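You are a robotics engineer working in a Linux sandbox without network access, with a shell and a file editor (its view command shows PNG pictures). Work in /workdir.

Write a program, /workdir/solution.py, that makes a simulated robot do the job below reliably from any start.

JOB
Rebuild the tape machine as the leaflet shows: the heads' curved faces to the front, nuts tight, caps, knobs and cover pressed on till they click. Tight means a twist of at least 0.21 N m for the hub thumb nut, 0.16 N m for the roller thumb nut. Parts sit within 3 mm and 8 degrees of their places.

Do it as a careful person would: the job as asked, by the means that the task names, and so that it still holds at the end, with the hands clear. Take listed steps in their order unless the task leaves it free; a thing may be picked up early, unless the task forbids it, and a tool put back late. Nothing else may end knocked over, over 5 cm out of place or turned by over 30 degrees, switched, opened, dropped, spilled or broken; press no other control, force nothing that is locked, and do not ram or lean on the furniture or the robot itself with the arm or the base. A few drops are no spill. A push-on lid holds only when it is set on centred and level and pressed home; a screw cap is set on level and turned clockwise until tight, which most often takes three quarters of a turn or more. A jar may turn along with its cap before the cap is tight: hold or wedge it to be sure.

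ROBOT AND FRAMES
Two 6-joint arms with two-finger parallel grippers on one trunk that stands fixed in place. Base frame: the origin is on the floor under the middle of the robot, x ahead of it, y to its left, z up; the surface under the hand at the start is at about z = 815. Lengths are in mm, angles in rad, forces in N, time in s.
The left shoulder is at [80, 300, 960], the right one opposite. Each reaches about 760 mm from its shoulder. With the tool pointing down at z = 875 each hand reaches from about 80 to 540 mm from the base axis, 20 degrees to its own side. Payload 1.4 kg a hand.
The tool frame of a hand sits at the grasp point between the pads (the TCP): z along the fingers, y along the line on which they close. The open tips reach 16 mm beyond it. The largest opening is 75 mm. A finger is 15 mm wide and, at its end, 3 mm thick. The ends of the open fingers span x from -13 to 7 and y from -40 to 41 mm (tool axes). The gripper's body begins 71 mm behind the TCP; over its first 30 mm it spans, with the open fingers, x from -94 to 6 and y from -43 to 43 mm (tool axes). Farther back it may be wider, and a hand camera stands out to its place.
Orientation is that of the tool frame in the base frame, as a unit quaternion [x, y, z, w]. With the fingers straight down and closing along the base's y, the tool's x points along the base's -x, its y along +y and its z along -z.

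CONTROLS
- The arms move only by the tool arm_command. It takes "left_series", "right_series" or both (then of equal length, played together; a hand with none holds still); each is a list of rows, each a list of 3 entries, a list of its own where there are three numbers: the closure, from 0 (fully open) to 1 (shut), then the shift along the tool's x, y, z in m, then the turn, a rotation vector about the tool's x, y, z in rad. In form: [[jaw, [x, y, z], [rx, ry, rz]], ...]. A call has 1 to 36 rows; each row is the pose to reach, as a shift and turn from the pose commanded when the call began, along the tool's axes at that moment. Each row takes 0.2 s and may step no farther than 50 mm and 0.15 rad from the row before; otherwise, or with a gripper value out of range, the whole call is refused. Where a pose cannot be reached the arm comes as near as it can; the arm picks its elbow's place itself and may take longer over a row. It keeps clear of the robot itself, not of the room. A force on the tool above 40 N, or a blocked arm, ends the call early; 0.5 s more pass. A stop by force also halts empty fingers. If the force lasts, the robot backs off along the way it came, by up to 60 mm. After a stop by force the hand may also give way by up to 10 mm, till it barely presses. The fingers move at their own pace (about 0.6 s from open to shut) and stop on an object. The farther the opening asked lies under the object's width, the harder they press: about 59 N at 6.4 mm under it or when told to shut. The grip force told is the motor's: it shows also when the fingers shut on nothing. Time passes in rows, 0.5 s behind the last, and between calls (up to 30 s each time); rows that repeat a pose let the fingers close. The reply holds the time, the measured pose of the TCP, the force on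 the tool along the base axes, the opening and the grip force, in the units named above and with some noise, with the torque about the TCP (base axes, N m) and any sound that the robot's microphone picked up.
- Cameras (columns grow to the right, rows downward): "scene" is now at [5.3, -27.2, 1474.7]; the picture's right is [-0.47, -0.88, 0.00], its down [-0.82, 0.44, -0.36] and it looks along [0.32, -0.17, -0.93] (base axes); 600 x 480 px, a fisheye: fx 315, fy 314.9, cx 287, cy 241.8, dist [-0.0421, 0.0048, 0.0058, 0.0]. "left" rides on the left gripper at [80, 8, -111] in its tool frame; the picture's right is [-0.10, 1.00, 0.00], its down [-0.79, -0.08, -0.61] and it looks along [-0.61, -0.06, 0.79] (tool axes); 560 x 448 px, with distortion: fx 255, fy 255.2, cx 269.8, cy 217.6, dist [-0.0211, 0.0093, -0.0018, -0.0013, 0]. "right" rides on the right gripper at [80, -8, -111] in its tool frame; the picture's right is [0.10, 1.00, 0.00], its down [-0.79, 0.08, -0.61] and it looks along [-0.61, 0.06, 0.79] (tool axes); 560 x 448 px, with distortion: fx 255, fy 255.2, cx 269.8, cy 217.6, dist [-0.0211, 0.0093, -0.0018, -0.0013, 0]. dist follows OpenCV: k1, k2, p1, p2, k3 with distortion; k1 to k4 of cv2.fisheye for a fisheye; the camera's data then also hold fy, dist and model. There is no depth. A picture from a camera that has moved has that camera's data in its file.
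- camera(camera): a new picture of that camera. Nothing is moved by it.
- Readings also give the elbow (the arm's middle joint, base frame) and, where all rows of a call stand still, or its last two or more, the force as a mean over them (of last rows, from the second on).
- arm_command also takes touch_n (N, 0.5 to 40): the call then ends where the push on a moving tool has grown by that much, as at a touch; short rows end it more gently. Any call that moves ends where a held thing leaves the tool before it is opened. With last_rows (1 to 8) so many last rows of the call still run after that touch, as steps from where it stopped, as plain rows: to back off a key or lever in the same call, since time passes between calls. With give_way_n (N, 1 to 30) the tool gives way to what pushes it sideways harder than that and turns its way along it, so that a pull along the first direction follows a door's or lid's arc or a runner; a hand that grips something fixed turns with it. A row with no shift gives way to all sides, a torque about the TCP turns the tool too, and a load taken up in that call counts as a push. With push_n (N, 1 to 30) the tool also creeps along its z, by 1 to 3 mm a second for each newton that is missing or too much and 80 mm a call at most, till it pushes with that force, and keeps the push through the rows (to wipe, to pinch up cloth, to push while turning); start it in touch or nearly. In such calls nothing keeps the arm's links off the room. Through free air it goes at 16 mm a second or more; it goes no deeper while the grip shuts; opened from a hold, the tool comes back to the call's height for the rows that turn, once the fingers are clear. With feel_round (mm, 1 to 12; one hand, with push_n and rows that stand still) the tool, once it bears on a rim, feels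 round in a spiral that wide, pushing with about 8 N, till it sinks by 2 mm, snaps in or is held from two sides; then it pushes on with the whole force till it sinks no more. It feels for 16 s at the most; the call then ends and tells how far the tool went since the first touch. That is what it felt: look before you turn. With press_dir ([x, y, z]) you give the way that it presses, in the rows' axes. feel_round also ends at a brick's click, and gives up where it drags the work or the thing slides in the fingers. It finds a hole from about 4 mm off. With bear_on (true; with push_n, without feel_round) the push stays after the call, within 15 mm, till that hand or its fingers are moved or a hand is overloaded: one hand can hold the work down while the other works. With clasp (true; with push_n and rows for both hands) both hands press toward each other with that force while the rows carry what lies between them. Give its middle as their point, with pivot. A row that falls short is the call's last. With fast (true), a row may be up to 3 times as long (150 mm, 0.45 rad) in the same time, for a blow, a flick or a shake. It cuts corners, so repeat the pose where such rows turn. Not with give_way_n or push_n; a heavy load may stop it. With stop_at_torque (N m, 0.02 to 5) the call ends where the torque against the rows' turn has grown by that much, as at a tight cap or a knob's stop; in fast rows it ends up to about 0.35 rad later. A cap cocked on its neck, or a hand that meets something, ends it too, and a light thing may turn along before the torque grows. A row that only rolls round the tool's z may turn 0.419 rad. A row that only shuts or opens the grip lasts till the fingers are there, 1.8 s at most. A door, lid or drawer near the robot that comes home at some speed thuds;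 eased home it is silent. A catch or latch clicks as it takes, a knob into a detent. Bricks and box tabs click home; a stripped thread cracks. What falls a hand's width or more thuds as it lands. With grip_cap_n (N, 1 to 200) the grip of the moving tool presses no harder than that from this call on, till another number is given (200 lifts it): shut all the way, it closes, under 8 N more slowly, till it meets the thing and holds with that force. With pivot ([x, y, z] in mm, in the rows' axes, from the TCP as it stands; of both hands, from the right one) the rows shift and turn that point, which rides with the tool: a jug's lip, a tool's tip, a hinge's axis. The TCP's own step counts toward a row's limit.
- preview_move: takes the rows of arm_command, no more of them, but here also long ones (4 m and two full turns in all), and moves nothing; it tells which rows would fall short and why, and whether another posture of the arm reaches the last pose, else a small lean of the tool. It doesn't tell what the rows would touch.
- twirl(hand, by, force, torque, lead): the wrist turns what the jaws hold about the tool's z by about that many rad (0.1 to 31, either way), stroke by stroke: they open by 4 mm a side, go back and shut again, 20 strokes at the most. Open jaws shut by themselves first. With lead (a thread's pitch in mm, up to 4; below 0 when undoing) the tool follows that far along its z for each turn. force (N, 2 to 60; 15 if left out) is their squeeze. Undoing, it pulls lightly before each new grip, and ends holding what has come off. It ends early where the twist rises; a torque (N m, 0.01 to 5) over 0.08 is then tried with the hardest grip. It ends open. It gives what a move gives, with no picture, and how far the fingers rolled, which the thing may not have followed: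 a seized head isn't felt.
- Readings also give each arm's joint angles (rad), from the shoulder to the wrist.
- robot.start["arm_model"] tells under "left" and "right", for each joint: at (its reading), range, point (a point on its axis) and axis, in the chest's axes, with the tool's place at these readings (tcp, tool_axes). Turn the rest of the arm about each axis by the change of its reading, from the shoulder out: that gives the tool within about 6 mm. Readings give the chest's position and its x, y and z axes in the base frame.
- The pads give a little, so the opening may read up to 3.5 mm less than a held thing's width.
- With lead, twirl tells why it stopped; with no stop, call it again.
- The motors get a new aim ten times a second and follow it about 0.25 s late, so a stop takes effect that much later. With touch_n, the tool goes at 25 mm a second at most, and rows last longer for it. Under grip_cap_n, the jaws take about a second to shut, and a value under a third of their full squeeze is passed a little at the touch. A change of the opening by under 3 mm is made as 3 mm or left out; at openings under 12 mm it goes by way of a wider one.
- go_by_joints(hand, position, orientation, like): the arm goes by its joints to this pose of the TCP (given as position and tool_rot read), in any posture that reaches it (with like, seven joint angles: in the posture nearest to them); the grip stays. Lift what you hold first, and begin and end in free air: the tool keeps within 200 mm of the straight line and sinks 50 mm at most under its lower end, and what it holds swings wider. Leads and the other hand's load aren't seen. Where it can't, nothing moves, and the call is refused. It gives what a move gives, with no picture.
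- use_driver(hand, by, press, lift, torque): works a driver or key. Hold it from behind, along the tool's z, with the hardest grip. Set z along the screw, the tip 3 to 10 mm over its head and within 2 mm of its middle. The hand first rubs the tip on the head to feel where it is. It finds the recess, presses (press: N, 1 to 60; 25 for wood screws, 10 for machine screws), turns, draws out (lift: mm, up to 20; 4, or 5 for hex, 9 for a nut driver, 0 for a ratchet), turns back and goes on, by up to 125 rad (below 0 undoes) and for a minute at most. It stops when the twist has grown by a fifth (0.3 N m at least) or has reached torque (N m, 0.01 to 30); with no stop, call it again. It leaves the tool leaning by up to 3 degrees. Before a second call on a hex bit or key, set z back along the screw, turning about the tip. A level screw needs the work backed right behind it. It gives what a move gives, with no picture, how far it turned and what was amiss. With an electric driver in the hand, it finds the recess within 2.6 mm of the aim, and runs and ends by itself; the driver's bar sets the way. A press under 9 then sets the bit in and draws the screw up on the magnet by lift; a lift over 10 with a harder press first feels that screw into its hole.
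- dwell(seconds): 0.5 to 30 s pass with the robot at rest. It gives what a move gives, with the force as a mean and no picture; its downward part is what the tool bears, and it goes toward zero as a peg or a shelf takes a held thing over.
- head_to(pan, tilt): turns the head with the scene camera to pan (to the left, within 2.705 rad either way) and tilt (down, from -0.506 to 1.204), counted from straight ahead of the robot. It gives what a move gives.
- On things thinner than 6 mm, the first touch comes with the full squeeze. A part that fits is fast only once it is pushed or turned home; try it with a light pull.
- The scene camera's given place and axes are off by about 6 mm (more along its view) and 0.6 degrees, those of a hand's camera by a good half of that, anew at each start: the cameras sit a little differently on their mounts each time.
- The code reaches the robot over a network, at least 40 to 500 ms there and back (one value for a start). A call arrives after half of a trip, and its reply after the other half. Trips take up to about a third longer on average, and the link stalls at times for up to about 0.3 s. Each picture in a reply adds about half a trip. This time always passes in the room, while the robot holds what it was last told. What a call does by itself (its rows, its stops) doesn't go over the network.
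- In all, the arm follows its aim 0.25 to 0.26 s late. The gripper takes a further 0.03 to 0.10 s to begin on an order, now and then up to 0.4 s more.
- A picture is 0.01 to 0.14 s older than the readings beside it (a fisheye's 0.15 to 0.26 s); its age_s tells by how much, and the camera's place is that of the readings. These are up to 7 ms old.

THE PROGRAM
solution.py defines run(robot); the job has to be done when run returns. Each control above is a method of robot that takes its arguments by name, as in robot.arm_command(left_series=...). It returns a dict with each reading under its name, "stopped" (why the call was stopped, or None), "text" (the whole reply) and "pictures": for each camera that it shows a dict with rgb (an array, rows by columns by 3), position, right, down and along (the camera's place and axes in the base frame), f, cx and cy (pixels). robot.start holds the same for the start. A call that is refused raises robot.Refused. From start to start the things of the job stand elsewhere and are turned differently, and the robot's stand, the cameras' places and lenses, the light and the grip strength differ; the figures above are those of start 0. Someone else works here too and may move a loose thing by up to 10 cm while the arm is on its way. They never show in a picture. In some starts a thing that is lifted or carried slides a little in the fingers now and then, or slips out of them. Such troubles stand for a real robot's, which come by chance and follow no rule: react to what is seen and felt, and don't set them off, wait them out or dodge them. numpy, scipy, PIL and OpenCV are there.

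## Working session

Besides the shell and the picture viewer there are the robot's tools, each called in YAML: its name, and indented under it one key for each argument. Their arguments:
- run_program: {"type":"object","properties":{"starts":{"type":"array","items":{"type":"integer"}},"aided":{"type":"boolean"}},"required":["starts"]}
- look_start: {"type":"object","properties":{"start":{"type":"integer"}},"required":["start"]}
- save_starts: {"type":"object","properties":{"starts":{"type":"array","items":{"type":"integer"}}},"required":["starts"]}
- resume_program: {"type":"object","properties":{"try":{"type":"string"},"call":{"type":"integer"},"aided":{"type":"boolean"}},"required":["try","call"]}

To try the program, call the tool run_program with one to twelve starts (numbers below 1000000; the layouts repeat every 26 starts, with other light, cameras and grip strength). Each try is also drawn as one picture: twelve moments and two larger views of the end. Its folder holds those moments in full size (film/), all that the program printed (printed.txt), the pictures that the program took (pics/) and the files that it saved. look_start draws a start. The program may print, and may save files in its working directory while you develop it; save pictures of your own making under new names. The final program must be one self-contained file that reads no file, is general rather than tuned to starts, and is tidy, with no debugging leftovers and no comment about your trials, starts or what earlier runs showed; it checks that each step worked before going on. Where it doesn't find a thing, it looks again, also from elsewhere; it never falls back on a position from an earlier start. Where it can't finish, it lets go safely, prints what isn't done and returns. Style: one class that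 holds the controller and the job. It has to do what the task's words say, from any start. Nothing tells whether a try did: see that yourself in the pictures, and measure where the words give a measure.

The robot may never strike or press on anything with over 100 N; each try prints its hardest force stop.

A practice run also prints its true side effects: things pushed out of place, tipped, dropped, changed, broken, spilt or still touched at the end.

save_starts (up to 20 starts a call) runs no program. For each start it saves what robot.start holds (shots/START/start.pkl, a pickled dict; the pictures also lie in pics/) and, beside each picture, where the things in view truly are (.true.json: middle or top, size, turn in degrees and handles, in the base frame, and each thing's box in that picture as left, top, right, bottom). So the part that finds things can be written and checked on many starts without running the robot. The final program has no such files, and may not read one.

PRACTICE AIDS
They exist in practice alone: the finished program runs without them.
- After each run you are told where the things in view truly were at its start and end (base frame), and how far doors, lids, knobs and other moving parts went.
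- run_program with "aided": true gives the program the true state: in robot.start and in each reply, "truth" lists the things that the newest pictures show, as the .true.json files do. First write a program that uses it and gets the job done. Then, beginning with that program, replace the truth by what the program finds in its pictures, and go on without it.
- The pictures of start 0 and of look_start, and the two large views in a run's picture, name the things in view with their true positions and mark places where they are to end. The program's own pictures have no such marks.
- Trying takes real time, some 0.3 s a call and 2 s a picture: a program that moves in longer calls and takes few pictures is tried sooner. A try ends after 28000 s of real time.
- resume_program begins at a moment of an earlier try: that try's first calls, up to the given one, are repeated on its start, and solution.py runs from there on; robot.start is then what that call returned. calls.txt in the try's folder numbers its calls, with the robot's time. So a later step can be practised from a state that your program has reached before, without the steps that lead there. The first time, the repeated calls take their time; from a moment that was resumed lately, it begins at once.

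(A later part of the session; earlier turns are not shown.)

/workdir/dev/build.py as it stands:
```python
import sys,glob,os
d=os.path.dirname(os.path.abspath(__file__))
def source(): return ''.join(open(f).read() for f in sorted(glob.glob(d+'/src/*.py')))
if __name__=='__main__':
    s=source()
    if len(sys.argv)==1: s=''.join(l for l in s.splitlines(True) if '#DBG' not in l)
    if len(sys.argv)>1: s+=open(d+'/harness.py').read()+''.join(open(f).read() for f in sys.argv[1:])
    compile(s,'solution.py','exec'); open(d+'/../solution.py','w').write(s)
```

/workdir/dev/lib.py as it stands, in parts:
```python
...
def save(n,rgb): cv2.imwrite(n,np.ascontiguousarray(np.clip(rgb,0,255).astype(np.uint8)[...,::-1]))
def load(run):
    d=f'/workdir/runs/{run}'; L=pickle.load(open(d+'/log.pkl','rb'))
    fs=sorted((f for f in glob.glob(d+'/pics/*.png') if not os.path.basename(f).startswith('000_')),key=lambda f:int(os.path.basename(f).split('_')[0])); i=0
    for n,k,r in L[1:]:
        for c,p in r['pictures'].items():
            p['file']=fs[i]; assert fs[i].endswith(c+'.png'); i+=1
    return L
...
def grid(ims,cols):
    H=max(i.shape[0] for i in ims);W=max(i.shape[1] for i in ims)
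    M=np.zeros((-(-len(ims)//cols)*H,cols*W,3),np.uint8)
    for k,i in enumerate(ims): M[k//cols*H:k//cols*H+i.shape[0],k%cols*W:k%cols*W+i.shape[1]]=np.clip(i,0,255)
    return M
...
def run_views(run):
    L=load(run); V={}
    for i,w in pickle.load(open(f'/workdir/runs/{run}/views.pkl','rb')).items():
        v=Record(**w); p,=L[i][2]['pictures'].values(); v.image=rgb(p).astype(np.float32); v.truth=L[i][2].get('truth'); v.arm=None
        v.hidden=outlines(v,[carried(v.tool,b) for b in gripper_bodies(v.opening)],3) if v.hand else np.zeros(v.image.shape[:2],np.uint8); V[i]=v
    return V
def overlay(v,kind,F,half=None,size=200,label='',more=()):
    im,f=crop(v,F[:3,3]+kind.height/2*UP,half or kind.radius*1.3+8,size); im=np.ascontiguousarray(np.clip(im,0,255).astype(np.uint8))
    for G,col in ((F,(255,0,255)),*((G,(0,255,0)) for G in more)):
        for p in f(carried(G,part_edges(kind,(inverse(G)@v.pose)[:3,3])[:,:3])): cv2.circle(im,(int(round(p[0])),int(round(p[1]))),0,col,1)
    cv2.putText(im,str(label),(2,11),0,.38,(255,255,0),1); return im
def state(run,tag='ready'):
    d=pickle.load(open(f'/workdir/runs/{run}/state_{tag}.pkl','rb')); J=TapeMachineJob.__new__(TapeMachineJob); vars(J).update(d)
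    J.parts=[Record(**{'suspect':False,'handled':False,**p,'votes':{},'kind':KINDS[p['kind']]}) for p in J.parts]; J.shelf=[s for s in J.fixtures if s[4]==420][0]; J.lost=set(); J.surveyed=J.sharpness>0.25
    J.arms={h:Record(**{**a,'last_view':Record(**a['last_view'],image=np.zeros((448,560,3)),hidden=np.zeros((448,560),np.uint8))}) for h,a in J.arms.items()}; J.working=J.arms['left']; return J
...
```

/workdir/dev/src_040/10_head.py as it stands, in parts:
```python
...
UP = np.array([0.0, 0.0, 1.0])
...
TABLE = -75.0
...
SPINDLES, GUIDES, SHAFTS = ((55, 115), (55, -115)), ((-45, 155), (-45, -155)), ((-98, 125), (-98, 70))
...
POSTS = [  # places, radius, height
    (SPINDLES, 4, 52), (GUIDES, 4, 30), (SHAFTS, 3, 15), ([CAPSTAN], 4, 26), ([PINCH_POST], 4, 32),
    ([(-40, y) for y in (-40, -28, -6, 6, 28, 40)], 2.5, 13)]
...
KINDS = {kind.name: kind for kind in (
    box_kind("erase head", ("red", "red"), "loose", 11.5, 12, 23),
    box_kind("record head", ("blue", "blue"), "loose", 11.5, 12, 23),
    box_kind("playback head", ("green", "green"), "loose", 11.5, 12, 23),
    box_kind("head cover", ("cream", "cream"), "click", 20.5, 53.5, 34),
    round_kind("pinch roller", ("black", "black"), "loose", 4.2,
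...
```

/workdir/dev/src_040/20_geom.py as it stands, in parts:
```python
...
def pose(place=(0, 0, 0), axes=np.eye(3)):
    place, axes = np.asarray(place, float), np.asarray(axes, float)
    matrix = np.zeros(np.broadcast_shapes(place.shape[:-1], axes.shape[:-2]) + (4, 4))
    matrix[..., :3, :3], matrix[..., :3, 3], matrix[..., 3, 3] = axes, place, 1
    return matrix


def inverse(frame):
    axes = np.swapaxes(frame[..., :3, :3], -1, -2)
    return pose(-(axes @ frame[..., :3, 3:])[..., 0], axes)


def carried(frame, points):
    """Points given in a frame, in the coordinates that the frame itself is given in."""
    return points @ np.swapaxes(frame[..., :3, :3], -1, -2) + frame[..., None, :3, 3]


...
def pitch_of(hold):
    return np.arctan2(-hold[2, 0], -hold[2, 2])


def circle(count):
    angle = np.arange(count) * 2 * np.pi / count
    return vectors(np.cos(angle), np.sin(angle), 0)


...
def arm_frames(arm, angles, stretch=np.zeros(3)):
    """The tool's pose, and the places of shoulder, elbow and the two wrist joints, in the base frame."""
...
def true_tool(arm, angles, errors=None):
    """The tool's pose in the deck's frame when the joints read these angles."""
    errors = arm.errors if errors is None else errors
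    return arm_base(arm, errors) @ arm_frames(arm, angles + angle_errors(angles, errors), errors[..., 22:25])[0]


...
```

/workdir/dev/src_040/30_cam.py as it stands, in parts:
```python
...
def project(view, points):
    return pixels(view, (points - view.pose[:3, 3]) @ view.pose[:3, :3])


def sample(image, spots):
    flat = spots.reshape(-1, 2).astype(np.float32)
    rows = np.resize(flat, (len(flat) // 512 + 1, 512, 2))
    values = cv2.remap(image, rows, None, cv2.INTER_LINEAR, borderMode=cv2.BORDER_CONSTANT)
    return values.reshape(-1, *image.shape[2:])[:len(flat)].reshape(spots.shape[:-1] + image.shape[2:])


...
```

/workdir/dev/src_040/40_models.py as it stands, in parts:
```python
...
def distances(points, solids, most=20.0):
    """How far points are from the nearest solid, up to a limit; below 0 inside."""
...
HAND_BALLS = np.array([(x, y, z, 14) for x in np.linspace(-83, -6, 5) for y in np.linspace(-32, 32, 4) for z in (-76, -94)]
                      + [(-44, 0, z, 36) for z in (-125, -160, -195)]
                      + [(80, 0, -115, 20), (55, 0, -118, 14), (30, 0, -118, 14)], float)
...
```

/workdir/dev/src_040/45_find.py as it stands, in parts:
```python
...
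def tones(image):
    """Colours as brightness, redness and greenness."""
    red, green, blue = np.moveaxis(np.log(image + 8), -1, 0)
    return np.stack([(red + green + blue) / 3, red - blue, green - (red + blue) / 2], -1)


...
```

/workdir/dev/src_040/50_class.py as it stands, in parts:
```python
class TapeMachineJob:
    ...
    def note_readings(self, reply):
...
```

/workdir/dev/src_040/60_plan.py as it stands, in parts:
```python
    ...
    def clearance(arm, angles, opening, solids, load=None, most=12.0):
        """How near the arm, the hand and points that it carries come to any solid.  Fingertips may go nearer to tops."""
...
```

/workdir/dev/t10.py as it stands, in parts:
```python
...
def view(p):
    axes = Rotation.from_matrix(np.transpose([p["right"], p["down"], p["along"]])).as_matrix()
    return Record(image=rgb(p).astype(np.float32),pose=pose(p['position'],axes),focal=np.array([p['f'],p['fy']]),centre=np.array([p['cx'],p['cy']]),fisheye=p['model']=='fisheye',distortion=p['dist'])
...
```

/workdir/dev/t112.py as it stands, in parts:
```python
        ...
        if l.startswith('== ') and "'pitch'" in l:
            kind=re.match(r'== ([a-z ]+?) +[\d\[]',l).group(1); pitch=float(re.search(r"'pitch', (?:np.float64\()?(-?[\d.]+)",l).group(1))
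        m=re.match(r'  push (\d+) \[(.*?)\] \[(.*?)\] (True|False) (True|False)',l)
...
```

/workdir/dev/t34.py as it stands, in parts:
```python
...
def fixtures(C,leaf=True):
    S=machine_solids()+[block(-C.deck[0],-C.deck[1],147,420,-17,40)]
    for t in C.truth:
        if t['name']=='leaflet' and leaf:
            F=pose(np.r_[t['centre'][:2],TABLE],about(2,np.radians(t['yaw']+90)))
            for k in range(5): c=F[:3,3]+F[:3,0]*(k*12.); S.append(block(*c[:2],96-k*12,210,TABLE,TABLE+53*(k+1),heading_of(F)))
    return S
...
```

```bash
cd /workdir/dev; cat > t114.py <<'E'
import glob,re,collections
C=collections.Counter(); bad=[]
for f in sorted(glob.glob('../runs/0[2-9]*/out.txt')):
    if int(f.split('/')[2][:3])<28: continue
    L=[l for l in open(f) if l.startswith('  examine') or l.startswith('==') or l.startswith('  panel') or l.startswith('  search')]
    grp=[]
    for l in L+['==']:
        m=re.match(r'  examine (\d+) (\w+) ([a-z ]+) \[(.*?)\] \[(.*?)\] \S+ (\d+) (\d+) ?(?:T\[(.*?)\] (\d+))?',l)
        if m: grp.append(m)
        if len(grp)==3 or not m:
            T=[g for g in grp if g.group(8) and max(abs(float(v)) for v in g.group(8).split()[:2])<8]
            if len(grp)==3 and T:
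                g=grp[-1]; z=int(g.group(4).split()[2]); t=int(T[-1].group(9)); t=1 if t<30 else -1 if t>150 else 0
                C[g.group(3),t,z]+=1
                if t!=z: bad.append((f.split('/')[2],g.group(3),[x.group(1) for x in grp],t,z))
            grp=[]
for k,v in sorted(C.items()): print(k,v,'' if k[1]==k[2] else 'WRONG')
for b in bad: print(b)
E
python3 t114.py
```

```text
('capstan sleeve', 0, 0) 2 
('capstan sleeve', 1, 0) 2 WRONG
('capstan sleeve', 1, 1) 4 
('erase head', -1, -1) 4 
('erase head', 0, 0) 10 
('erase head', 1, 1) 14 
('guide roller', 0, 0) 1 
('guide roller', 1, 1) 15 
('head cover', -1, -1) 1 
('head cover', 0, 0) 1 
('head cover', 0, 1) 1 WRONG
('head cover', 1, 1) 3 
('hub adaptor', -1, -1) 2 
('hub adaptor', 0, 0) 2 
('hub adaptor', 1, 1) 10 
('hub thumb nut', -1, -1) 2 
('hub thumb nut', 0, 0) 2 
('hub thumb nut', 1, 1) 5 
('level knob', 0, 0) 2 
('level knob', 1, 1) 10 
('pinch roller', 0, 0) 4 
('pinch roller', 1, 1) 9 
('playback head', -1, -1) 1 
('playback head', 0, 0) 7 
('playback head', 1, 1) 19 
('record head', -1, -1) 2 
('record head', 0, 0) 5 
('record head', 1, 1) 14 
('reel table', -1, -1) 1 
('reel table', 1, -1) 2 WRONG
('reel table', 1, 1) 6 
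('roller cap', -1, -1) 2 
('roller cap', 0, 0) 3 
('roller cap', 1, 1) 6 
('033_start54', 'capstan sleeve', ['127', '130', '132'], 1, 0)
('033_start54', 'capstan sleeve', ['186', '188', '190'], 1, 0)
('037_start253', 'head cover', ['101', '103', '105'], 0, 1)
('043_start313', 'reel table', ['96', '99', '102'], 1, -1)
('043_start313', 'reel table', ['593', '595', '597'], 1, -1)
```

```bash
cd /workdir/dev; cat > t115.py <<'E'
from lib import *
import re,collections
R=collections.defaultdict(list); ims=[]
def contrast(view,kind,frame):
    ring=circle(14)*kind.radius
    end,ground=(np.median(tones(sample(view.image,project(view,carried(frame,s))))[:,0]) for s in (0.6*ring+kind.height*UP,1.7*ring))
    return end-ground
for f in sorted(glob.glob('../runs/0[2-9]*/out.txt')):
    run=f.split('/')[2]
    if int(run[:3])<28: continue
    M=[m for l in open(f) if (m:=re.match(r'  examine (\d+) (\w+) (reel table|level knob) \[ ?0 +0 +(-?1)\] \[(.*?)\] \S+ (\d+) (\d+) ?(?:T\[(.*?)\] (\d+))?',l))]
    M=[m for m in M if int(m.group(6))>0.6*int(m.group(7))]
    if not M: continue
    try: V=run_views(run)
    except Exception as e: print(run,'no views'); continue
    for m in M:
        v=V[int(m.group(1))]; k=KINDS[m.group(3)]; F=pose(np.array(m.group(5).split(),float)); c=contrast(v,k,F)
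        R[k.name,m.group(9),'panel' if F[2,3]>-10 else 'table'].append(round(float(c),2))
        if run=='043_start313' or m.group(9) not in ('0',): ims.append(overlay(v,k,F,size=130,label=f'{m.group(1)} {c:.2f} {m.group(9)}'))
for k,v in R.items(): print(k,sorted(v))
save('m.png',grid(ims[:33],11))
E
OMP_NUM_THREADS=1 timeout 560 python3 t115.py
```

```text
('level knob', None, 'table') [-0.48, -0.43, -0.32]
('level knob', '0', 'table') [0.42, 0.47, 0.5, 0.52, 0.53, 0.54, 0.54, 0.55, 0.55, 0.57, 0.58, 0.62, 0.65, 0.68, 0.77]
('reel table', '180', 'table') [0.4, 0.53, 0.74]
('reel table', None, 'table') [0.37, 0.38, 0.47, 0.49, 0.55, 0.58, 0.6, 0.62, 0.73]
('reel table', '0', 'table') [-1.18, -1.12, -1.11, -1.07, -1.05, -1.04, -1.03, -1.02, -0.99, -0.98, -0.95, -0.95, -0.94, -0.94, -0.93, -0.93, -0.93, -0.92, -0.92, -0.8, -0.69, -0.38, -0.31, 0.09]
('level knob', '0', 'panel') [-0.21, -0.2, -0.17, -0.08, -0.06, -0.05, -0.03, -0.03, -0.01, -0.01, 0.01, 0.01, 0.05, 0.07, 0.12]
```

View /workdir/dev/m.png

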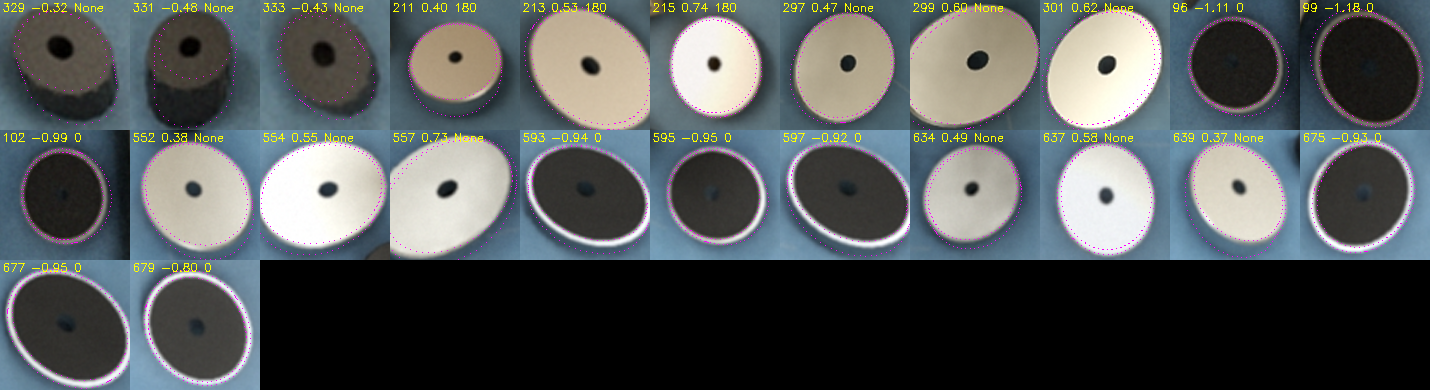

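```bash
cd /workdir/dev; F='s/np.float64//g;s/array//g;s/[()]//g;s/  */ /g'; sed "$F" ../runs/043_start313/out.txt | sed -n '11,16p;28,38p;353,376p' | cut -c1-150; sed "$F" ../runs/043_start313/out.txt | grep -A60 "^== hub adaptor 1814" | cut -c1-130 | grep -vE "peck|home|settle" | head -30;  python3 - <<'E'
import pickle,glob
from PIL import Image,ImageDraw
L=pickle.load(open('../runs/043_start313/log.pkl','rb'))
for i in range(53,60):
    n,k,r=L[i]; print(i,n,r.get('right_position'),r.get('right_gripper_width'),r.get('right_contact_force'),r.get('right_joint angles'))
print([f.split('/')[-1] for f in sorted(glob.glob('../runs/043_start313/pics/0[5-9]*.png'))])
E
sed -n 105,149p src/10_head.py | cut -c1-190
```

```text
== aside reel table 143.5 53 [176. 92.] 'right', 10.5, 12.3, [-40., 280., -75.]
 measure 54 True [0.1 0.2 0.3] [ 0.3 0. -0.2] 124 150
 measure 57 True [0.1 0.1 0.1] [0. 0. 0.] 0 0
 settle [12.04 2.56 -0.92]
 TROUBLE 165.6 stopped in row 5 right hand: the force on the tool passed its limit at 40 N the readings are from after the stop; the commanded pose is
 measure 63 True [0.3 0.1 0.3] [ 1.8 -1.1 -0.1] 51 51
== aside reel table 211.0 79 [178. 93.] 'right', 12.1, 13.9, [-40., 280., -75.]
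 measure 80 True [0.2 0.8 0.7] [ 1.7 -0.4 -0.5] 121 150
 measure 82 False [1.3 1.8 1.5] [0. 0. 0.] 0 0
 settle [ -5.63 -3.03 -12.56]
 settle [6.48 1.38 6.89]
 settle [ 0.34 -0.05 -4.73]
 settle [ 1.05 -0.51 5.53]
 measure 87 False [1.4 1.8 1.5] [0. 0. 0.] 0 0
 down [-0.75 -0.92 3.58]
 grip 0.0 56.0 [ 2.44 0.75 -5.12]
 TROUBLE 240.8 what the fingers met is not as wide as the reel table
== reel table [ 0 0 -1] 1185.1 465 [163. 226.] True 'left', 3.5, 3.5, 'pitch', 0.9, ''
 measure 467 False [2.3 3.9 3.6] [ 6.8 -2.5 1.8] 80 156
 measure 469 False [0.9 0.5 1.7] [ 0.1 -4.3 -11.3] 115 137
 settle [-0.63 0.81 -9.56]
 settle [-1.31 0.18 -1.53]
 settle [ 2.63 -0.72 3.07]
 settle [ 0.25 -0.12 1.18]
 measure 476 False [2.3 2.7 3.2] [2. 2.8 1.1] 93 158
 down [-3.77 3.26 -9.53]
 TROUBLE 1223.3 the fingers did not come down round the reel table
== reel table [ 0 0 -1] 1224.8 481 [166. 225.] True 'left', 4.5, 4.5, 'pitch', 0.9, ''
 measure 482 False [2. 2.5 3.1] [0.1 1. 1.1] 92 157
 settle [ 0.19 4.6 -13.05]
 settle [ 2.02 -1.41 10.23]
 settle [0.22 0.22 0.21]
 measure 486 False [2.4 2.8 3.3] [ 2.5 -1.7 -0.2] 107 160
 down [ 1.72 -2.29 -3.14]
 grip 53.6 56.0 [-1.21 0.24 -2.52]
== regrip reel table left 1239.3 488 -1.0 -0.66 0.88 0.0 [-120. 400. -75.] 1.6239321433139735
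 held 489 False [-7. 0.6 0.4] [-1.7 5.4 -0. -0.4] 118 159 
 touch [ 0.2 -1.45 -5.68] [ 1.7 -4.2 -1.6]
 settle [-0.78 -0.49 -0.8 ]
 swung [ 0.19 0.11 -0.11] [ 0.3 -0.7 0.3] 0.0
 TROUBLE 1256.7 the reel table does not sit well in the fingers
== hub adaptor 1814.5 735 [178. -38.] True 'right', 12.1, 12.3, 'pitch', 0.4, 'blind'
 measure 736 True [0.1 0.2 0.2] [ 0.5 -0.3 0. ] 193 229
 measure 738 False [0.4 1.2 0.3] [-0.2 -2.1 0. ] 16 17
 measure 742 False [1. 1.6 1.2] [0. 0. 0.] 0 0
 down [ 1.74 1.61 -4.49]
 grip 36.8 38.0 [ 4.04 -0.45 -0.22]
 held 745 False [ 9.3 -0.3 -0.3] [ 0.2 1.4 0. -0.5] 159 207 
 IN hub adaptor 2 sight [ 0.78 -0.07 -0.62] across [0.13 0.99] middle [ 1.26 -0.12] landed [ 0.35 0.33 24.74] top -2.08
 height 751 True -0.2 felt 0.3 [-0. 0.2] 0.0 158 199 askew [-0.8 0.3 0.5] 161 202 T[1. 0. 0.] 0
== hub thumb nut 1854.1 752 [-109. 304.] True 'right', 0.0, 0.1, 'pitch', 0.2, ''
 measure 753 False [1.2 1.2 1. ] [-0.1 1.1 0. ] 69 72
 measure 756 False [1.3 1.2 1. ] [-1. 1. 0.5] 63 72
 down [-1.54 -0.03 -1.16]
 grip 30.8 32.0 [-0.07 0.32 2.51]
 held 759 True [ 0.4 -0.3 -0.7] [-0. -0.1 0. -0.4] 68 71 
 IN hub thumb nut 2 sight [ 0.59 0.28 -0.75] across [-0.38 0.92] middle [1.37 0.65] landed [ 1.13 -0.15 5.2 ] top -2.59
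 height 763 True 6.5 felt 7.8 [0.4 0. ] -0.0 72 72 askew [1.8 0.6 4.7] 72 72 T[1. 0. 7.] 0
 arc right 2.75 0.2 6.5
 turn 1.4 h 6.2 twist -0.03 0.04 [ 0.6 -1.4 6.7] 30.8 0
 turn 4.1 h 5.7 twist 0.01 0.05 [ 0.2 -1.2 6.3] 30.8 0
 turn 6.8 h 5.2 twist 0.05 0.06 [ 0.1 -0.1 6.8] 30.8 0
 turn 9.5 h 4.7 twist -0.01 0.05 [ 0.1 -0.5 4.6] 30.4 0
 turn 12.2 h 4.2 twist 0.06 0.06 [ 0.1 -1. 4.7] 30.4 0
 turn 14.9 h 3.7 twist -0.04 0.05 [-0. -1.1 4.8] 30.4 0
 turn 17.6 h 3.1 twist 0.01 0.06 [-0. -1.6 3.4] 30.0 0
 turn 20.2 h 2.6 twist -0.07 0.05 [ 0.5 -1.7 3.4] 30.4 0
 turn 22.9 h 2.1 twist 0.0 0.05 [-0.2 -0.9 3.5] 30.4 0
 turn 25.6 h 1.6 twist 0.03 0.06 [-0.1 -0.5 2.3] 30.8 0
 turn 28.3 h 1.1 twist 0.04 0.06 [-0.3 0.2 1.7] 30.8 0
 turn 31.0 h 0.6 twist 0.05 0.06 [-0.3 -0.9 1.2] 30.8 0
53 arm_command [628.9, -186.9, 892.5] 75.2 [2.1, 0.5, -0.3] [0.169, 0.883, 0.0, 0.979, 0.81, 1.225, -1.391]
54 camera None None None None
55 arm_command [653.4, -178.2, 814.4] 70.0 [-0.7, -1.7, -0.3] [0.208, 1.222, 0.0, 0.614, 0.768, 1.618, 0.103]
56 arm_command [642.4, -182.8, 796.3] 70.0 [-13.2, -2.1, 0.3] [0.204, 1.267, 0.0, 0.578, 0.826, 1.62, 0.103]
57 camera None None None None
58 arm_command [650.0, -179.3, 785.9] 70.0 [-7.9, -2.6, -3.1] [0.206, 1.312, 0.0, 0.534, 0.805, 1.623, 0.127]
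59 arm_command [657.3, -177.6, 796.3] 70.0 [7.7, 0.8, 0.1] [0.208, 1.314, 0.0, 0.499, 0.806, 1.627, 0.127]
['052_scene.png', '055_scene.png', '058_right.png', '062_right.png', '065_right.png', '068_right.png', '071_right.png', '078_right.png', '081_right.png', '083_right.png', '089_right.png', '094_right.png', '099_right.png']

# The arms.
FULL_OPENING = 75.0
SHELF = (163, 420, 778, 855)   # under the shoulders: its front, half width, foot and top in the base frame
BODY = [[0, 0, 0, 155, 426, 0, 800, 855], [66, 300, 0, 0, 0, 49, 855, 1010], [66, -300, 0, 0, 0, 49, 855, 1010]]
BODY_GUARDS = np.array([(84, 0, -123, 23), (-50, 0, -140, 39)] + [   # balls on the hand that the robot keeps off its body
    (x, side * y, z, radius) for side in (1, -1) for x, y, z, radius in ((-3, 37, 0, 23), (-10, 25, -20, 31), (-5, 49, -54, 26), (-83, 49, -61, 25))])
CAMERA_MOUNTS = {"left": (80.2, 8.2, -110.2, -0.4958, -0.5474, 1.6025),
                 "right": (80.2, -8.2, -110.2, -0.5332, -0.4838, 1.4165)}
ARM_ERRORS = np.r_[[12.0] * 3, [0.03] * 3,               # shoulder's place and turn
                   [0.03] * 6,                           # joint zeros
                   [0.006] * 4,                          # sag under the arm's weight
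                   [2.5] * 3, [0.005] * 3,               # camera on its mount
                   [0.7] * 3]                            # link lengths
HEADINGS = np.arange(-24, 24) * np.pi / 24
PITCHES = np.arange(-6, 11) / 10
STYLES = sorted((  # ways to grip: leaning sideways, off the middle, high up, with little room round the part, coming in aslant
    Record(lean=lean, shift=shift, shallow=shallow, spare=spare, slant=slant,
           cost=12 * abs(lean) + 3.5 * abs(shift) ** 1.5 + 3 * shallow + (spare < 10) + 0.5 * slant)
    for lean in (0, 0.1, -0.1, 0.2, -0.2, 0.3, -0.3, 0.42, -0.42) for shift in (0, 0.5, -0.5, 1, -1) for shallow in (False, True)
    for spare, slant in ((14, 0), (7, 0), (7, 0.8))), key=lambda style: style.cost)
STRAIGHTEST_ELBOW = 0.25
JOINT_STIFFNESS = np.array([80.0, 80.0, 80.0, 10.0, 10.0, 10.0])   # N m per rad
DITHER = np.array([0.005, 0.009, -0.011, 0.008, 0.006, 0.006])
CLIMB_STEPS = np.array([(7 * np.cos(slope) * np.cos(way), 7 * np.cos(slope) * np.sin(way), 7 * np.sin(slope), *turn)
                        for turn in [(0, 0, 0), *np.eye(3) * 0.04, *np.eye(3) * -0.04]
                        for slope, count in ((np.pi / 2, 1), (0.9, 8), (0.05, 8)) for way in np.arange(count) * np.pi / 4])
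SEARCH_SPOTS = np.stack(np.meshgrid(*[np.linspace(-8, 8, 65)] * 2, indexing="ij"), -1)
NEIGHBOURS = np.array([(x, y, 0.0) for x in (0, -1, 1) for y in (0, -1, 1)])
SIZE_DOUBT = 0.008
LEAST_GAP = 1.5
SPOOL_RADIUS = 89.0
SUNK_IN = 2.4
PECK_DEPTH = 14.0
ARC_STEP = 0.05
RELAY_COST = 6.0
HANDY_COST = 8.0
RAKE_PITCHES = (-0.62, -1.05, -1.45)   # of the fingers against the lying cover; it is picked up with the first
RAKE_WIDTH = 2 * COVER.box[0]
RAKE_GAP, RAKE_LEAD = 4.0, 5.0         # under the rake, and between it and the part as it is let down
PAD = np.array([-2.0, 0.0, 7.0])       # the point of the tool that a held part turns about
LEAST_PITCH, MOST_PITCH = -0.65, 0.88  # of a hand that grips something on the ground
QUARTER = np.pi / 2
JOINT_PLAY = np.array([0.0012, 0.0008, 0.0008, 0.0015, 0.0015, 0.002])
```

```bash
cd /workdir/dev; grep -n -A75 "^def find_furnishings" src/45_find.py | cut -d- -f2- | cut -c1-170; grep -n "HAND_BALLS\b" -A4 src/[12]*.py | head -20 | cut -c1-200
```

```text
209:def find_furnishings(views, shelf):
    """The table's top, which may run on under the robot's shelf, and as solids the leaflet and the other large things on it."""
    def foreignness(points):
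        """1 where the pictures show no bare table, -1 where they do, 0 where they can't tell."""
        return np.mean([sample(view.open * (1 - 2 * view.explained), project(view, points)) for view in views], 0)

    grid = plan_grid((-500, -1000), (900, 1000), 5, TABLE)
    shown = foreignness(grid)
    count, labels, sizes, _ = cv2.connectedComponentsWithStats(cv2.erode((shown < -0.2).astype(np.uint8), np.ones((5, 5))))
    near = [label for label in range(1, count) if sizes[label, 4] > 200 and np.abs(grid[labels == label][:, :2]).max(1).min() < 300]
    top = grid[np.isin(labels, near)]
    top = np.vstack([top, top[distances(top * (1, 1, 0), [shelf], 60) < 44] - (40, 0, 0)])
    centre, size, turn = cv2.minAreaRect(top[:, :2].astype(np.float32))
    table = block(*centre, size[0] / 2 + 10, size[1] / 2 + 10, TABLE - 100, TABLE, np.radians(turn))

    along = np.linspace(-200, 200, 21)
    rises = np.linspace(5, 60, 8)
    inner = np.vstack([vectors(2, along, 5)] + [vectors(rises * 0.45, side * 203, rises) for side in (1, -1)])
    outer = np.vstack([vectors(-8, along, 0)] + [vectors(rises * 0.45, side * 222, rises) for side in (1, -1)])
    frames = pose(plan_grid((130, -450), (480, 450), 10, TABLE).reshape(-1, 1, 3), about(2, np.arange(-0.5, 0.51, 0.05))).reshape(-1, 4, 4)
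    for step in (5, 3, 2, 1, 0):
        scores = np.concatenate([(foreignness(carried(some, inner)) - foreignness(carried(some, outer))).mean(1)
                                 for some in np.array_split(frames, 1 + len(frames) // 5000)])
        leaflet = frames[np.argmax(scores)]
        frames = (leaflet @ pose(NEIGHBOURS[:, None] * step, about(2, np.array([0, 1, -1]) * step / 250))).reshape(-1, 4, 4)
    solids = leaflet_solids(leaflet) if scores.max() > 0.4 else []

    covered = (shown > 0) & (distances(grid - 20 * UP, [table], 1) < -5)
    for view in views:
        covered &= unblocked(grid, view.pose[:3, 3], solids, 10)
    thickness = 5 * cv2.distanceTransform(cv2.morphologyEx(covered.astype(np.uint8), cv2.MORPH_CLOSE, np.ones((3, 3))), cv2.DIST_L2, 5)
    while thickness.max() > 48:
        middle = grid.reshape(-1, 3)[np.argmax(thickness)]
        ring = circle(40)
        middles = middle + plan_grid((-40, -40), (41, 41), 3, 0).reshape(-1, 1, 3)
        contrast = foreignness(middles + ring * (SPOOL_RADIUS - 5) + 12 * UP) - foreignness(middles + ring * (SPOOL_RADIUS + 9) + 6 * UP)
        middle, radius = middles[np.argmax(contrast.mean(1)), 0], max(thickness.max(), SPOOL_RADIUS) + 8
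        solids.append(cylinder(*middle[:2], radius, TABLE, TABLE + 18))
        thickness[np.linalg.norm(grid - middle, axis=-1) < radius + 20] = 0
    return table, solids
```

```bash
cd /workdir/dev; sed -n 198,208p src/45_find.py | cut -c1-170; grep -n -A7 "^HAND_BALLS" src/*.py | cut -c1-200; cat > t116.py <<'E'
from lib import *
for n in range(26):
    out=[]
    for f in sorted(glob.glob('../runs/0[3-9]*/state_ready.pkl')):
        run=f.split('/')[2]
        if int(run.split('start')[1])%26==n:
            J=state(run); S=[s for s in J.fixtures if s[7]>TABLE+30 and s[4]>150 and s[0]>126 and s[4]!=420]
            if S: out.append(tuple(np.round(S[0][:2]).astype(int).tolist())+(round(float(S[0][2]),2),))
    print(n,out[:6])
J=state('043_start313'); L=load('043_start313'); a=J.arms['right']
for i in (55,56,58,59):
    J.note_readings(L[i][2]); T=true_tool(a,a.angles)
    balls=carried(T,HAND_BALLS[:,:3]); joints=carried(a.base,arm_frames(a,a.angles)[1])
    for name,S in (('deck',J.fixtures[:1]),('leaflet',[s for s in J.fixtures if s[7]>TABLE+30 and s[4]>150 and s[0]>126 and s[4]!=420])):
        g=distances(balls,S,90)-HAND_BALLS[:,3]; print(i,name,T[:3,3].round(),g.min().round(1),HAND_BALLS[g.argmin()],J.clearance(a,a.angles[None],70.,S,most=40).round(1))
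E
OMP_NUM_THREADS=1 python3 t116.py
```

```text
                layer[covered > 0] = np.minimum(layer[covered > 0], 0)
        scores[(off < 8) | (sample(covered, project(view, places + 10 * UP)) > 0)] = 0
    return found


def leaflet_solids(frame):
    """The leaflet leans back on its stand; the frame lies in the middle of its front edge."""
    return [block(*(frame[:2, 3] + frame[:2, 0] * (96 + 12 * step)), 96 - 12 * step, 210, TABLE, TABLE + 53 * (step + 1), heading_of(frame))
            for step in range(5)]


src/40_models.py:233:HAND_BALLS = np.array([(x, y, z, 14) for x in np.linspace(-83, -6, 5) for y in np.linspace(-32, 32, 4) for z in (-76, -94)]
src/40_models.py-234-                      + [(-44, 0, z, 36) for z in (-125, -160, -195)]
src/40_models.py-235-                      + [(80, 0, -115, 20), (55, 0, -118, 14), (30, 0, -118, 14)], float)
src/40_models.py-236-
src/40_models.py-237-
src/40_models.py-238-def grip_width(kind, heading=0.0):
src/40_models.py-239-    """How wide a part is between pads that close across a heading in its frame."""
src/40_models.py-240-    if not kind.box:
0 [(352, -110, -0.05)]
1 [(363, -20, 0.1), (363, -20, 0.1), (363, -21, 0.1)]
2 [(363, 118, -0.07), (364, 119, -0.06), (363, 117, -0.06), (364, 119, -0.07), (363, 119, -0.07), (364, 120, -0.07)]
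3 [(338, 29, 0.07), (338, 29, 0.07), (339, 29, 0.07)]
4 [(317, -75, 0.19), (316, -74, 0.2)]
5 [(353, 120, 0.11), (353, 122, 0.11), (353, 122, 0.11), (353, 121, 0.11), (353, 122, 0.11)]
6 [(323, 46, -0.1), (323, 45, -0.1), (323, 46, -0.1), (323, 47, -0.1)]
7 [(318, 103, 0.17), (318, 106, 0.16)]
8 [(305, 47, 0.12), (304, 51, 0.1)]
9 [(373, 0, 0.08), (374, -1, 0.08), (373, -1, 0.08)]
10 [(322, 74, 0.25), (323, 71, 0.25), (322, 73, 0.25), (322, 71, 0.25), (323, 72, 0.25)]
11 [(360, 98, 0.07), (359, 97, 0.07), (360, 98, 0.07)]
12 [(371, -22, 0.0), (371, -20, 0.0)]
13 [(307, -56, -0.0)]
14 [(344, -44, -0.0)]
15 [(374, 35, 0.05), (374, 35, 0.05)]
16 [(310, 42, 0.13)]
17 [(355, 4, 0.05), (354, 3, 0.05)]
18 []
19 [(363, 19, -0.04), (363, 21, -0.03)]
20 [(348, -91, -0.05)]
21 [(355, -114, 0.08), (355, -115, 0.07)]
22 [(373, -70, 0.02)]
23 [(360, 25, -0.04), (358, 25, -0.03)]
24 [(326, -62, -0.03)]
25 [(343, -71, 0.07), (343, -72, 0.07), (344, -70, 0.07)]Traceback (most recent call last):
  File "/workdir/dev/t116.py", line 12, in <module>
    J.note_readings(L[i][2]); T=true_tool(a,a.angles)
    ~~~~~~~~~~~~~~~^^^^^^^^^
  File "src", line 1083, in note_readings
AttributeError: 'TapeMachineJob' object has no attribute 'clicked'
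```

```bash
cd /workdir/dev; sed -i '2,9d' t116.py; sed -i "s/^J=state('043_start313');/J=state('043_start313'); J.clicked=False;/" t116.py; cat >> t116.py <<'E'
V=run_views('043_start313'); print([c for c in V if 50<c<90])
save('m.png',grid([cv2.resize(V[c].image[::-1,::-1] if V[c].hand else V[c].image,(480,384)) for c in (54,57,82,87)],4))
E
OMP_NUM_THREADS=1 python3 t116.py
```

```text
55 deck [174.  93. -14.] 34.0 [  80.    0. -115.   20.] [25.9]
55 leaflet [174.  93. -14.] 54.0 [ -44.    0. -125.   36.] [30.]
56 deck [163.  88. -31.] 25.2 [  80.    0. -115.   20.] [10.5]
56 leaflet [163.  88. -31.] 54.0 [ -44.    0. -125.   36.] [30.]
58 deck [170.  92. -41.] 12.5 [  80.    0. -115.   20.] [12.5]
58 leaflet [170.  92. -41.] 54.0 [ -44.    0. -125.   36.] [30.]
59 deck [178.  93. -32.] 18.4 [  80.    0. -115.   20.] [18.4]
59 leaflet [178.  93. -32.] 54.0 [ -44.    0. -125.   36.] [30.]
[52, 54, 57, 63, 65, 67, 72, 76, 80, 82, 87]
```

View /workdir/dev/m.png

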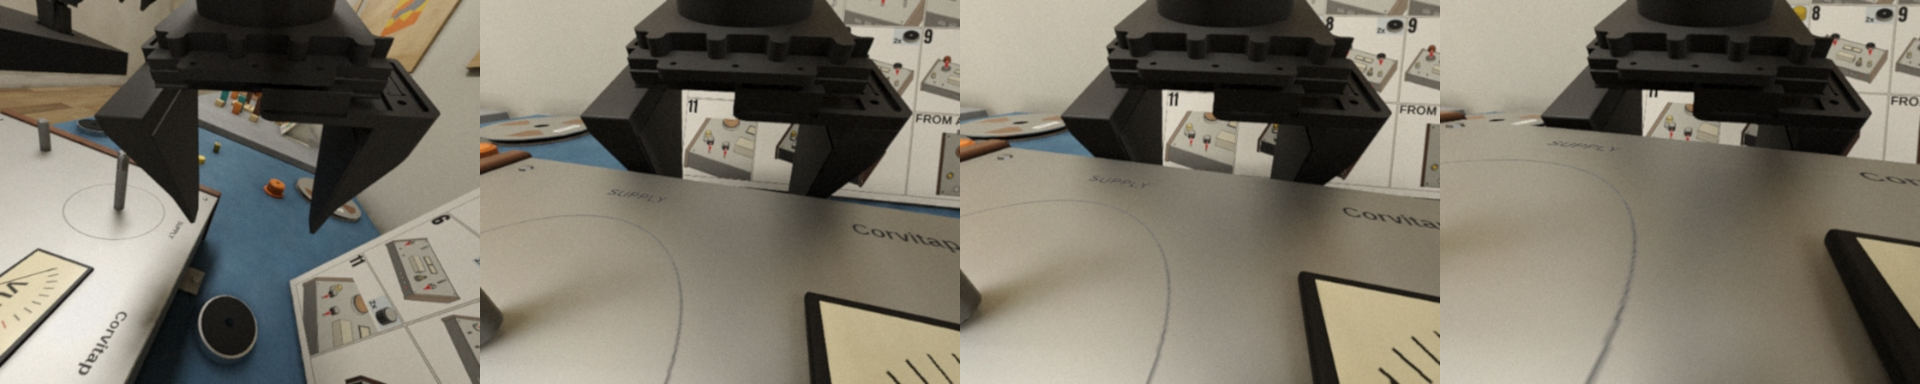

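```bash
cd /workdir/dev; cat > t117.py <<'E'
from lib import *
J=state('043_start313'); J.clicked=False; L=load('043_start313'); a=J.arms['right']
print(POSTS)
for i in (55,56,58,59,60,81,83,84,85,86,88,89):
    if L[i][0]!='arm_command': continue
    J.note_readings(L[i][2]); T=true_tool(a,a.angles)
    post=carried(inverse(T),np.array([[*SPINDLES[0],52],[*SPINDLES[0],20]],float))
    print(i,T[:3,3].round(),'pitch',pitch_of(T).round(2),'post',post.round().tolist(),'clear',J.clearance(a,a.angles[None],70.,J.fixtures,most=40).round(1),a.force,a.moment)
E
OMP_NUM_THREADS=1 python3 t117.py; sed -n 205,237p src/40_models.py | cut -c1-170
```

```text
[(((55, 115), (55, -115)), 4, 52), (((-45, 155), (-45, -155)), 4, 30), (((-98, 125), (-98, 70)), 3, 15), ([(-28, -88)], 4, 26), ([(-66, -94)], 4, 32), ([(-40, -40), (-40, -28), (-40, -6), (-40, 6), (-40, 28), (-40, 40)], 2.5, 13)]
55 [174.  93. -14.] pitch 0.45 post [[76.0, 38.0, -109.0], [89.0, 38.0, -81.0]] clear [14.4] [-0.7 -1.7 -0.3] [ 0.03 -0.02  0.09]
56 [163.  88. -31.] pitch 0.38 post [[65.0, 40.0, -115.0], [77.0, 40.0, -86.0]] clear [10.5] [-13.2  -2.1   0.3] [ 0.01 -0.07 -0.02]
58 [170.  92. -41.] pitch 0.4 post [[67.0, 36.0, -130.0], [80.0, 36.0, -100.0]] clear [12.5] [-7.9 -2.6 -3.1] [0.06 0.04 0.06]
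59 [178.  93. -32.] pitch 0.43 post [[74.0, 35.0, -126.0], [87.0, 35.0, -97.0]] clear [10.9] [7.7 0.8 0.1] [-0.03  0.05  0.01]
60 [178.  93. -32.] pitch 0.43 post [[74.0, 35.0, -126.0], [87.0, 35.0, -97.0]] clear [10.9] [7.6 1.7 0.6] [-0.01  0.02  0.03]
81 [175.  94. -18.] pitch 0.43 post [[76.0, 36.0, -112.0], [90.0, 36.0, -83.0]] clear [12.5] [-11.7  -3.7   0.7] [ 0.13  0.06 -0.01]
83 [163.  90. -38.] pitch 0.37 post [[64.0, 39.0, -121.0], [75.0, 39.0, -92.0]] clear [8.6] [6.8 1.5 0.2] [ 0.    0.05 -0.02]
84 [169.  91. -26.] pitch 0.4 post [[71.0, 38.0, -115.0], [83.0, 38.0, -85.0]] clear [14.9] [-6.3 -1.9  0.6] [ 0.01 -0.05  0.01]
85 [168.  92. -36.] pitch 0.39 post [[68.0, 38.0, -123.0], [80.0, 38.0, -94.0]] clear [12.7] [3.8 0.  0. ] [-0.02 -0.01  0.  ]
86 [170.  92. -51.] pitch 0.4 post [[63.0, 37.0, -139.0], [75.0, 37.0, -109.0]] clear [2.5] [6.2 1.2 0.5] [0.02 0.12 0.01]
88 [167.  91. -43.] pitch 0.4 post [[62.0, 38.0, -130.0], [75.0, 38.0, -100.0]] clear [8.] [-5.3 -0.9  0.8] [ 0.01 -0.01 -0.01]
89 [167.  90. -26.] pitch 0.41 post [[68.0, 39.0, -115.0], [81.0, 39.0, -85.0]] clear [15.] [-4.3 -1.6 -1.2] [ 0.01 -0.01 -0.02]
    for side in (1, -1):
        pad = opening / 2 + 0.5
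        for points, outward in ((vectors(x, side * pad, z)[:5], -side), (vectors(FINGER_FLAT, side * (pad + thick), z)[:6], side)):
            edges += [straight_edge(a, b, 6, (0, outward, 0), grey) for a, b in zip(points, points[1:])]
    return np.vstack(edges)


def gripper_bodies(opening):
    """Convex pieces that cover the gripper in its camera's picture."""
    bodies = [np.array([(x, y, z) for x in (-97, 9) for y in (-48, 48) for z in (-60, -150)], float)]
    for side in (1, -1):
        layers = [[(x, side * (opening / 2 + y), z + 3 * (z > 10)) for x in (slope, FINGER_FLAT) for y in (0, thick + 1)]
                  for z, slope, thick in FINGER]
        bodies += [np.array(upper + lower) for upper, lower in zip(layers, layers[1:])]
    return bodies


def finger_points():
    """Points on the shut fingers, each with the side (1 or -1) that it opens to."""
    points = []
    for z in (FINGER_TIP, 10, 5, 0, -6, -12, -20, -29, -40, -52, -62, -74):
        slope, thick = (np.interp(-z, -FINGER[:, 0], FINGER[:, i]) for i in (1, 2))
        points += [(x, side * y, z, side) for side in (1, -1) for x in np.linspace(slope, FINGER_FLAT, 5 if z > -10 else 7)
                   for y in ((0, thick) if x in (slope, FINGER_FLAT) or z > 0 else (thick,))]
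    return np.array(points, float)


FINGER_POINTS = finger_points()
HAND_BALLS = np.array([(x, y, z, 14) for x in np.linspace(-83, -6, 5) for y in np.linspace(-32, 32, 4) for z in (-76, -94)]
                      + [(-44, 0, z, 36) for z in (-125, -160, -195)]
                      + [(80, 0, -115, 20), (55, 0, -118, 14), (30, 0, -118, 14)], float)
```

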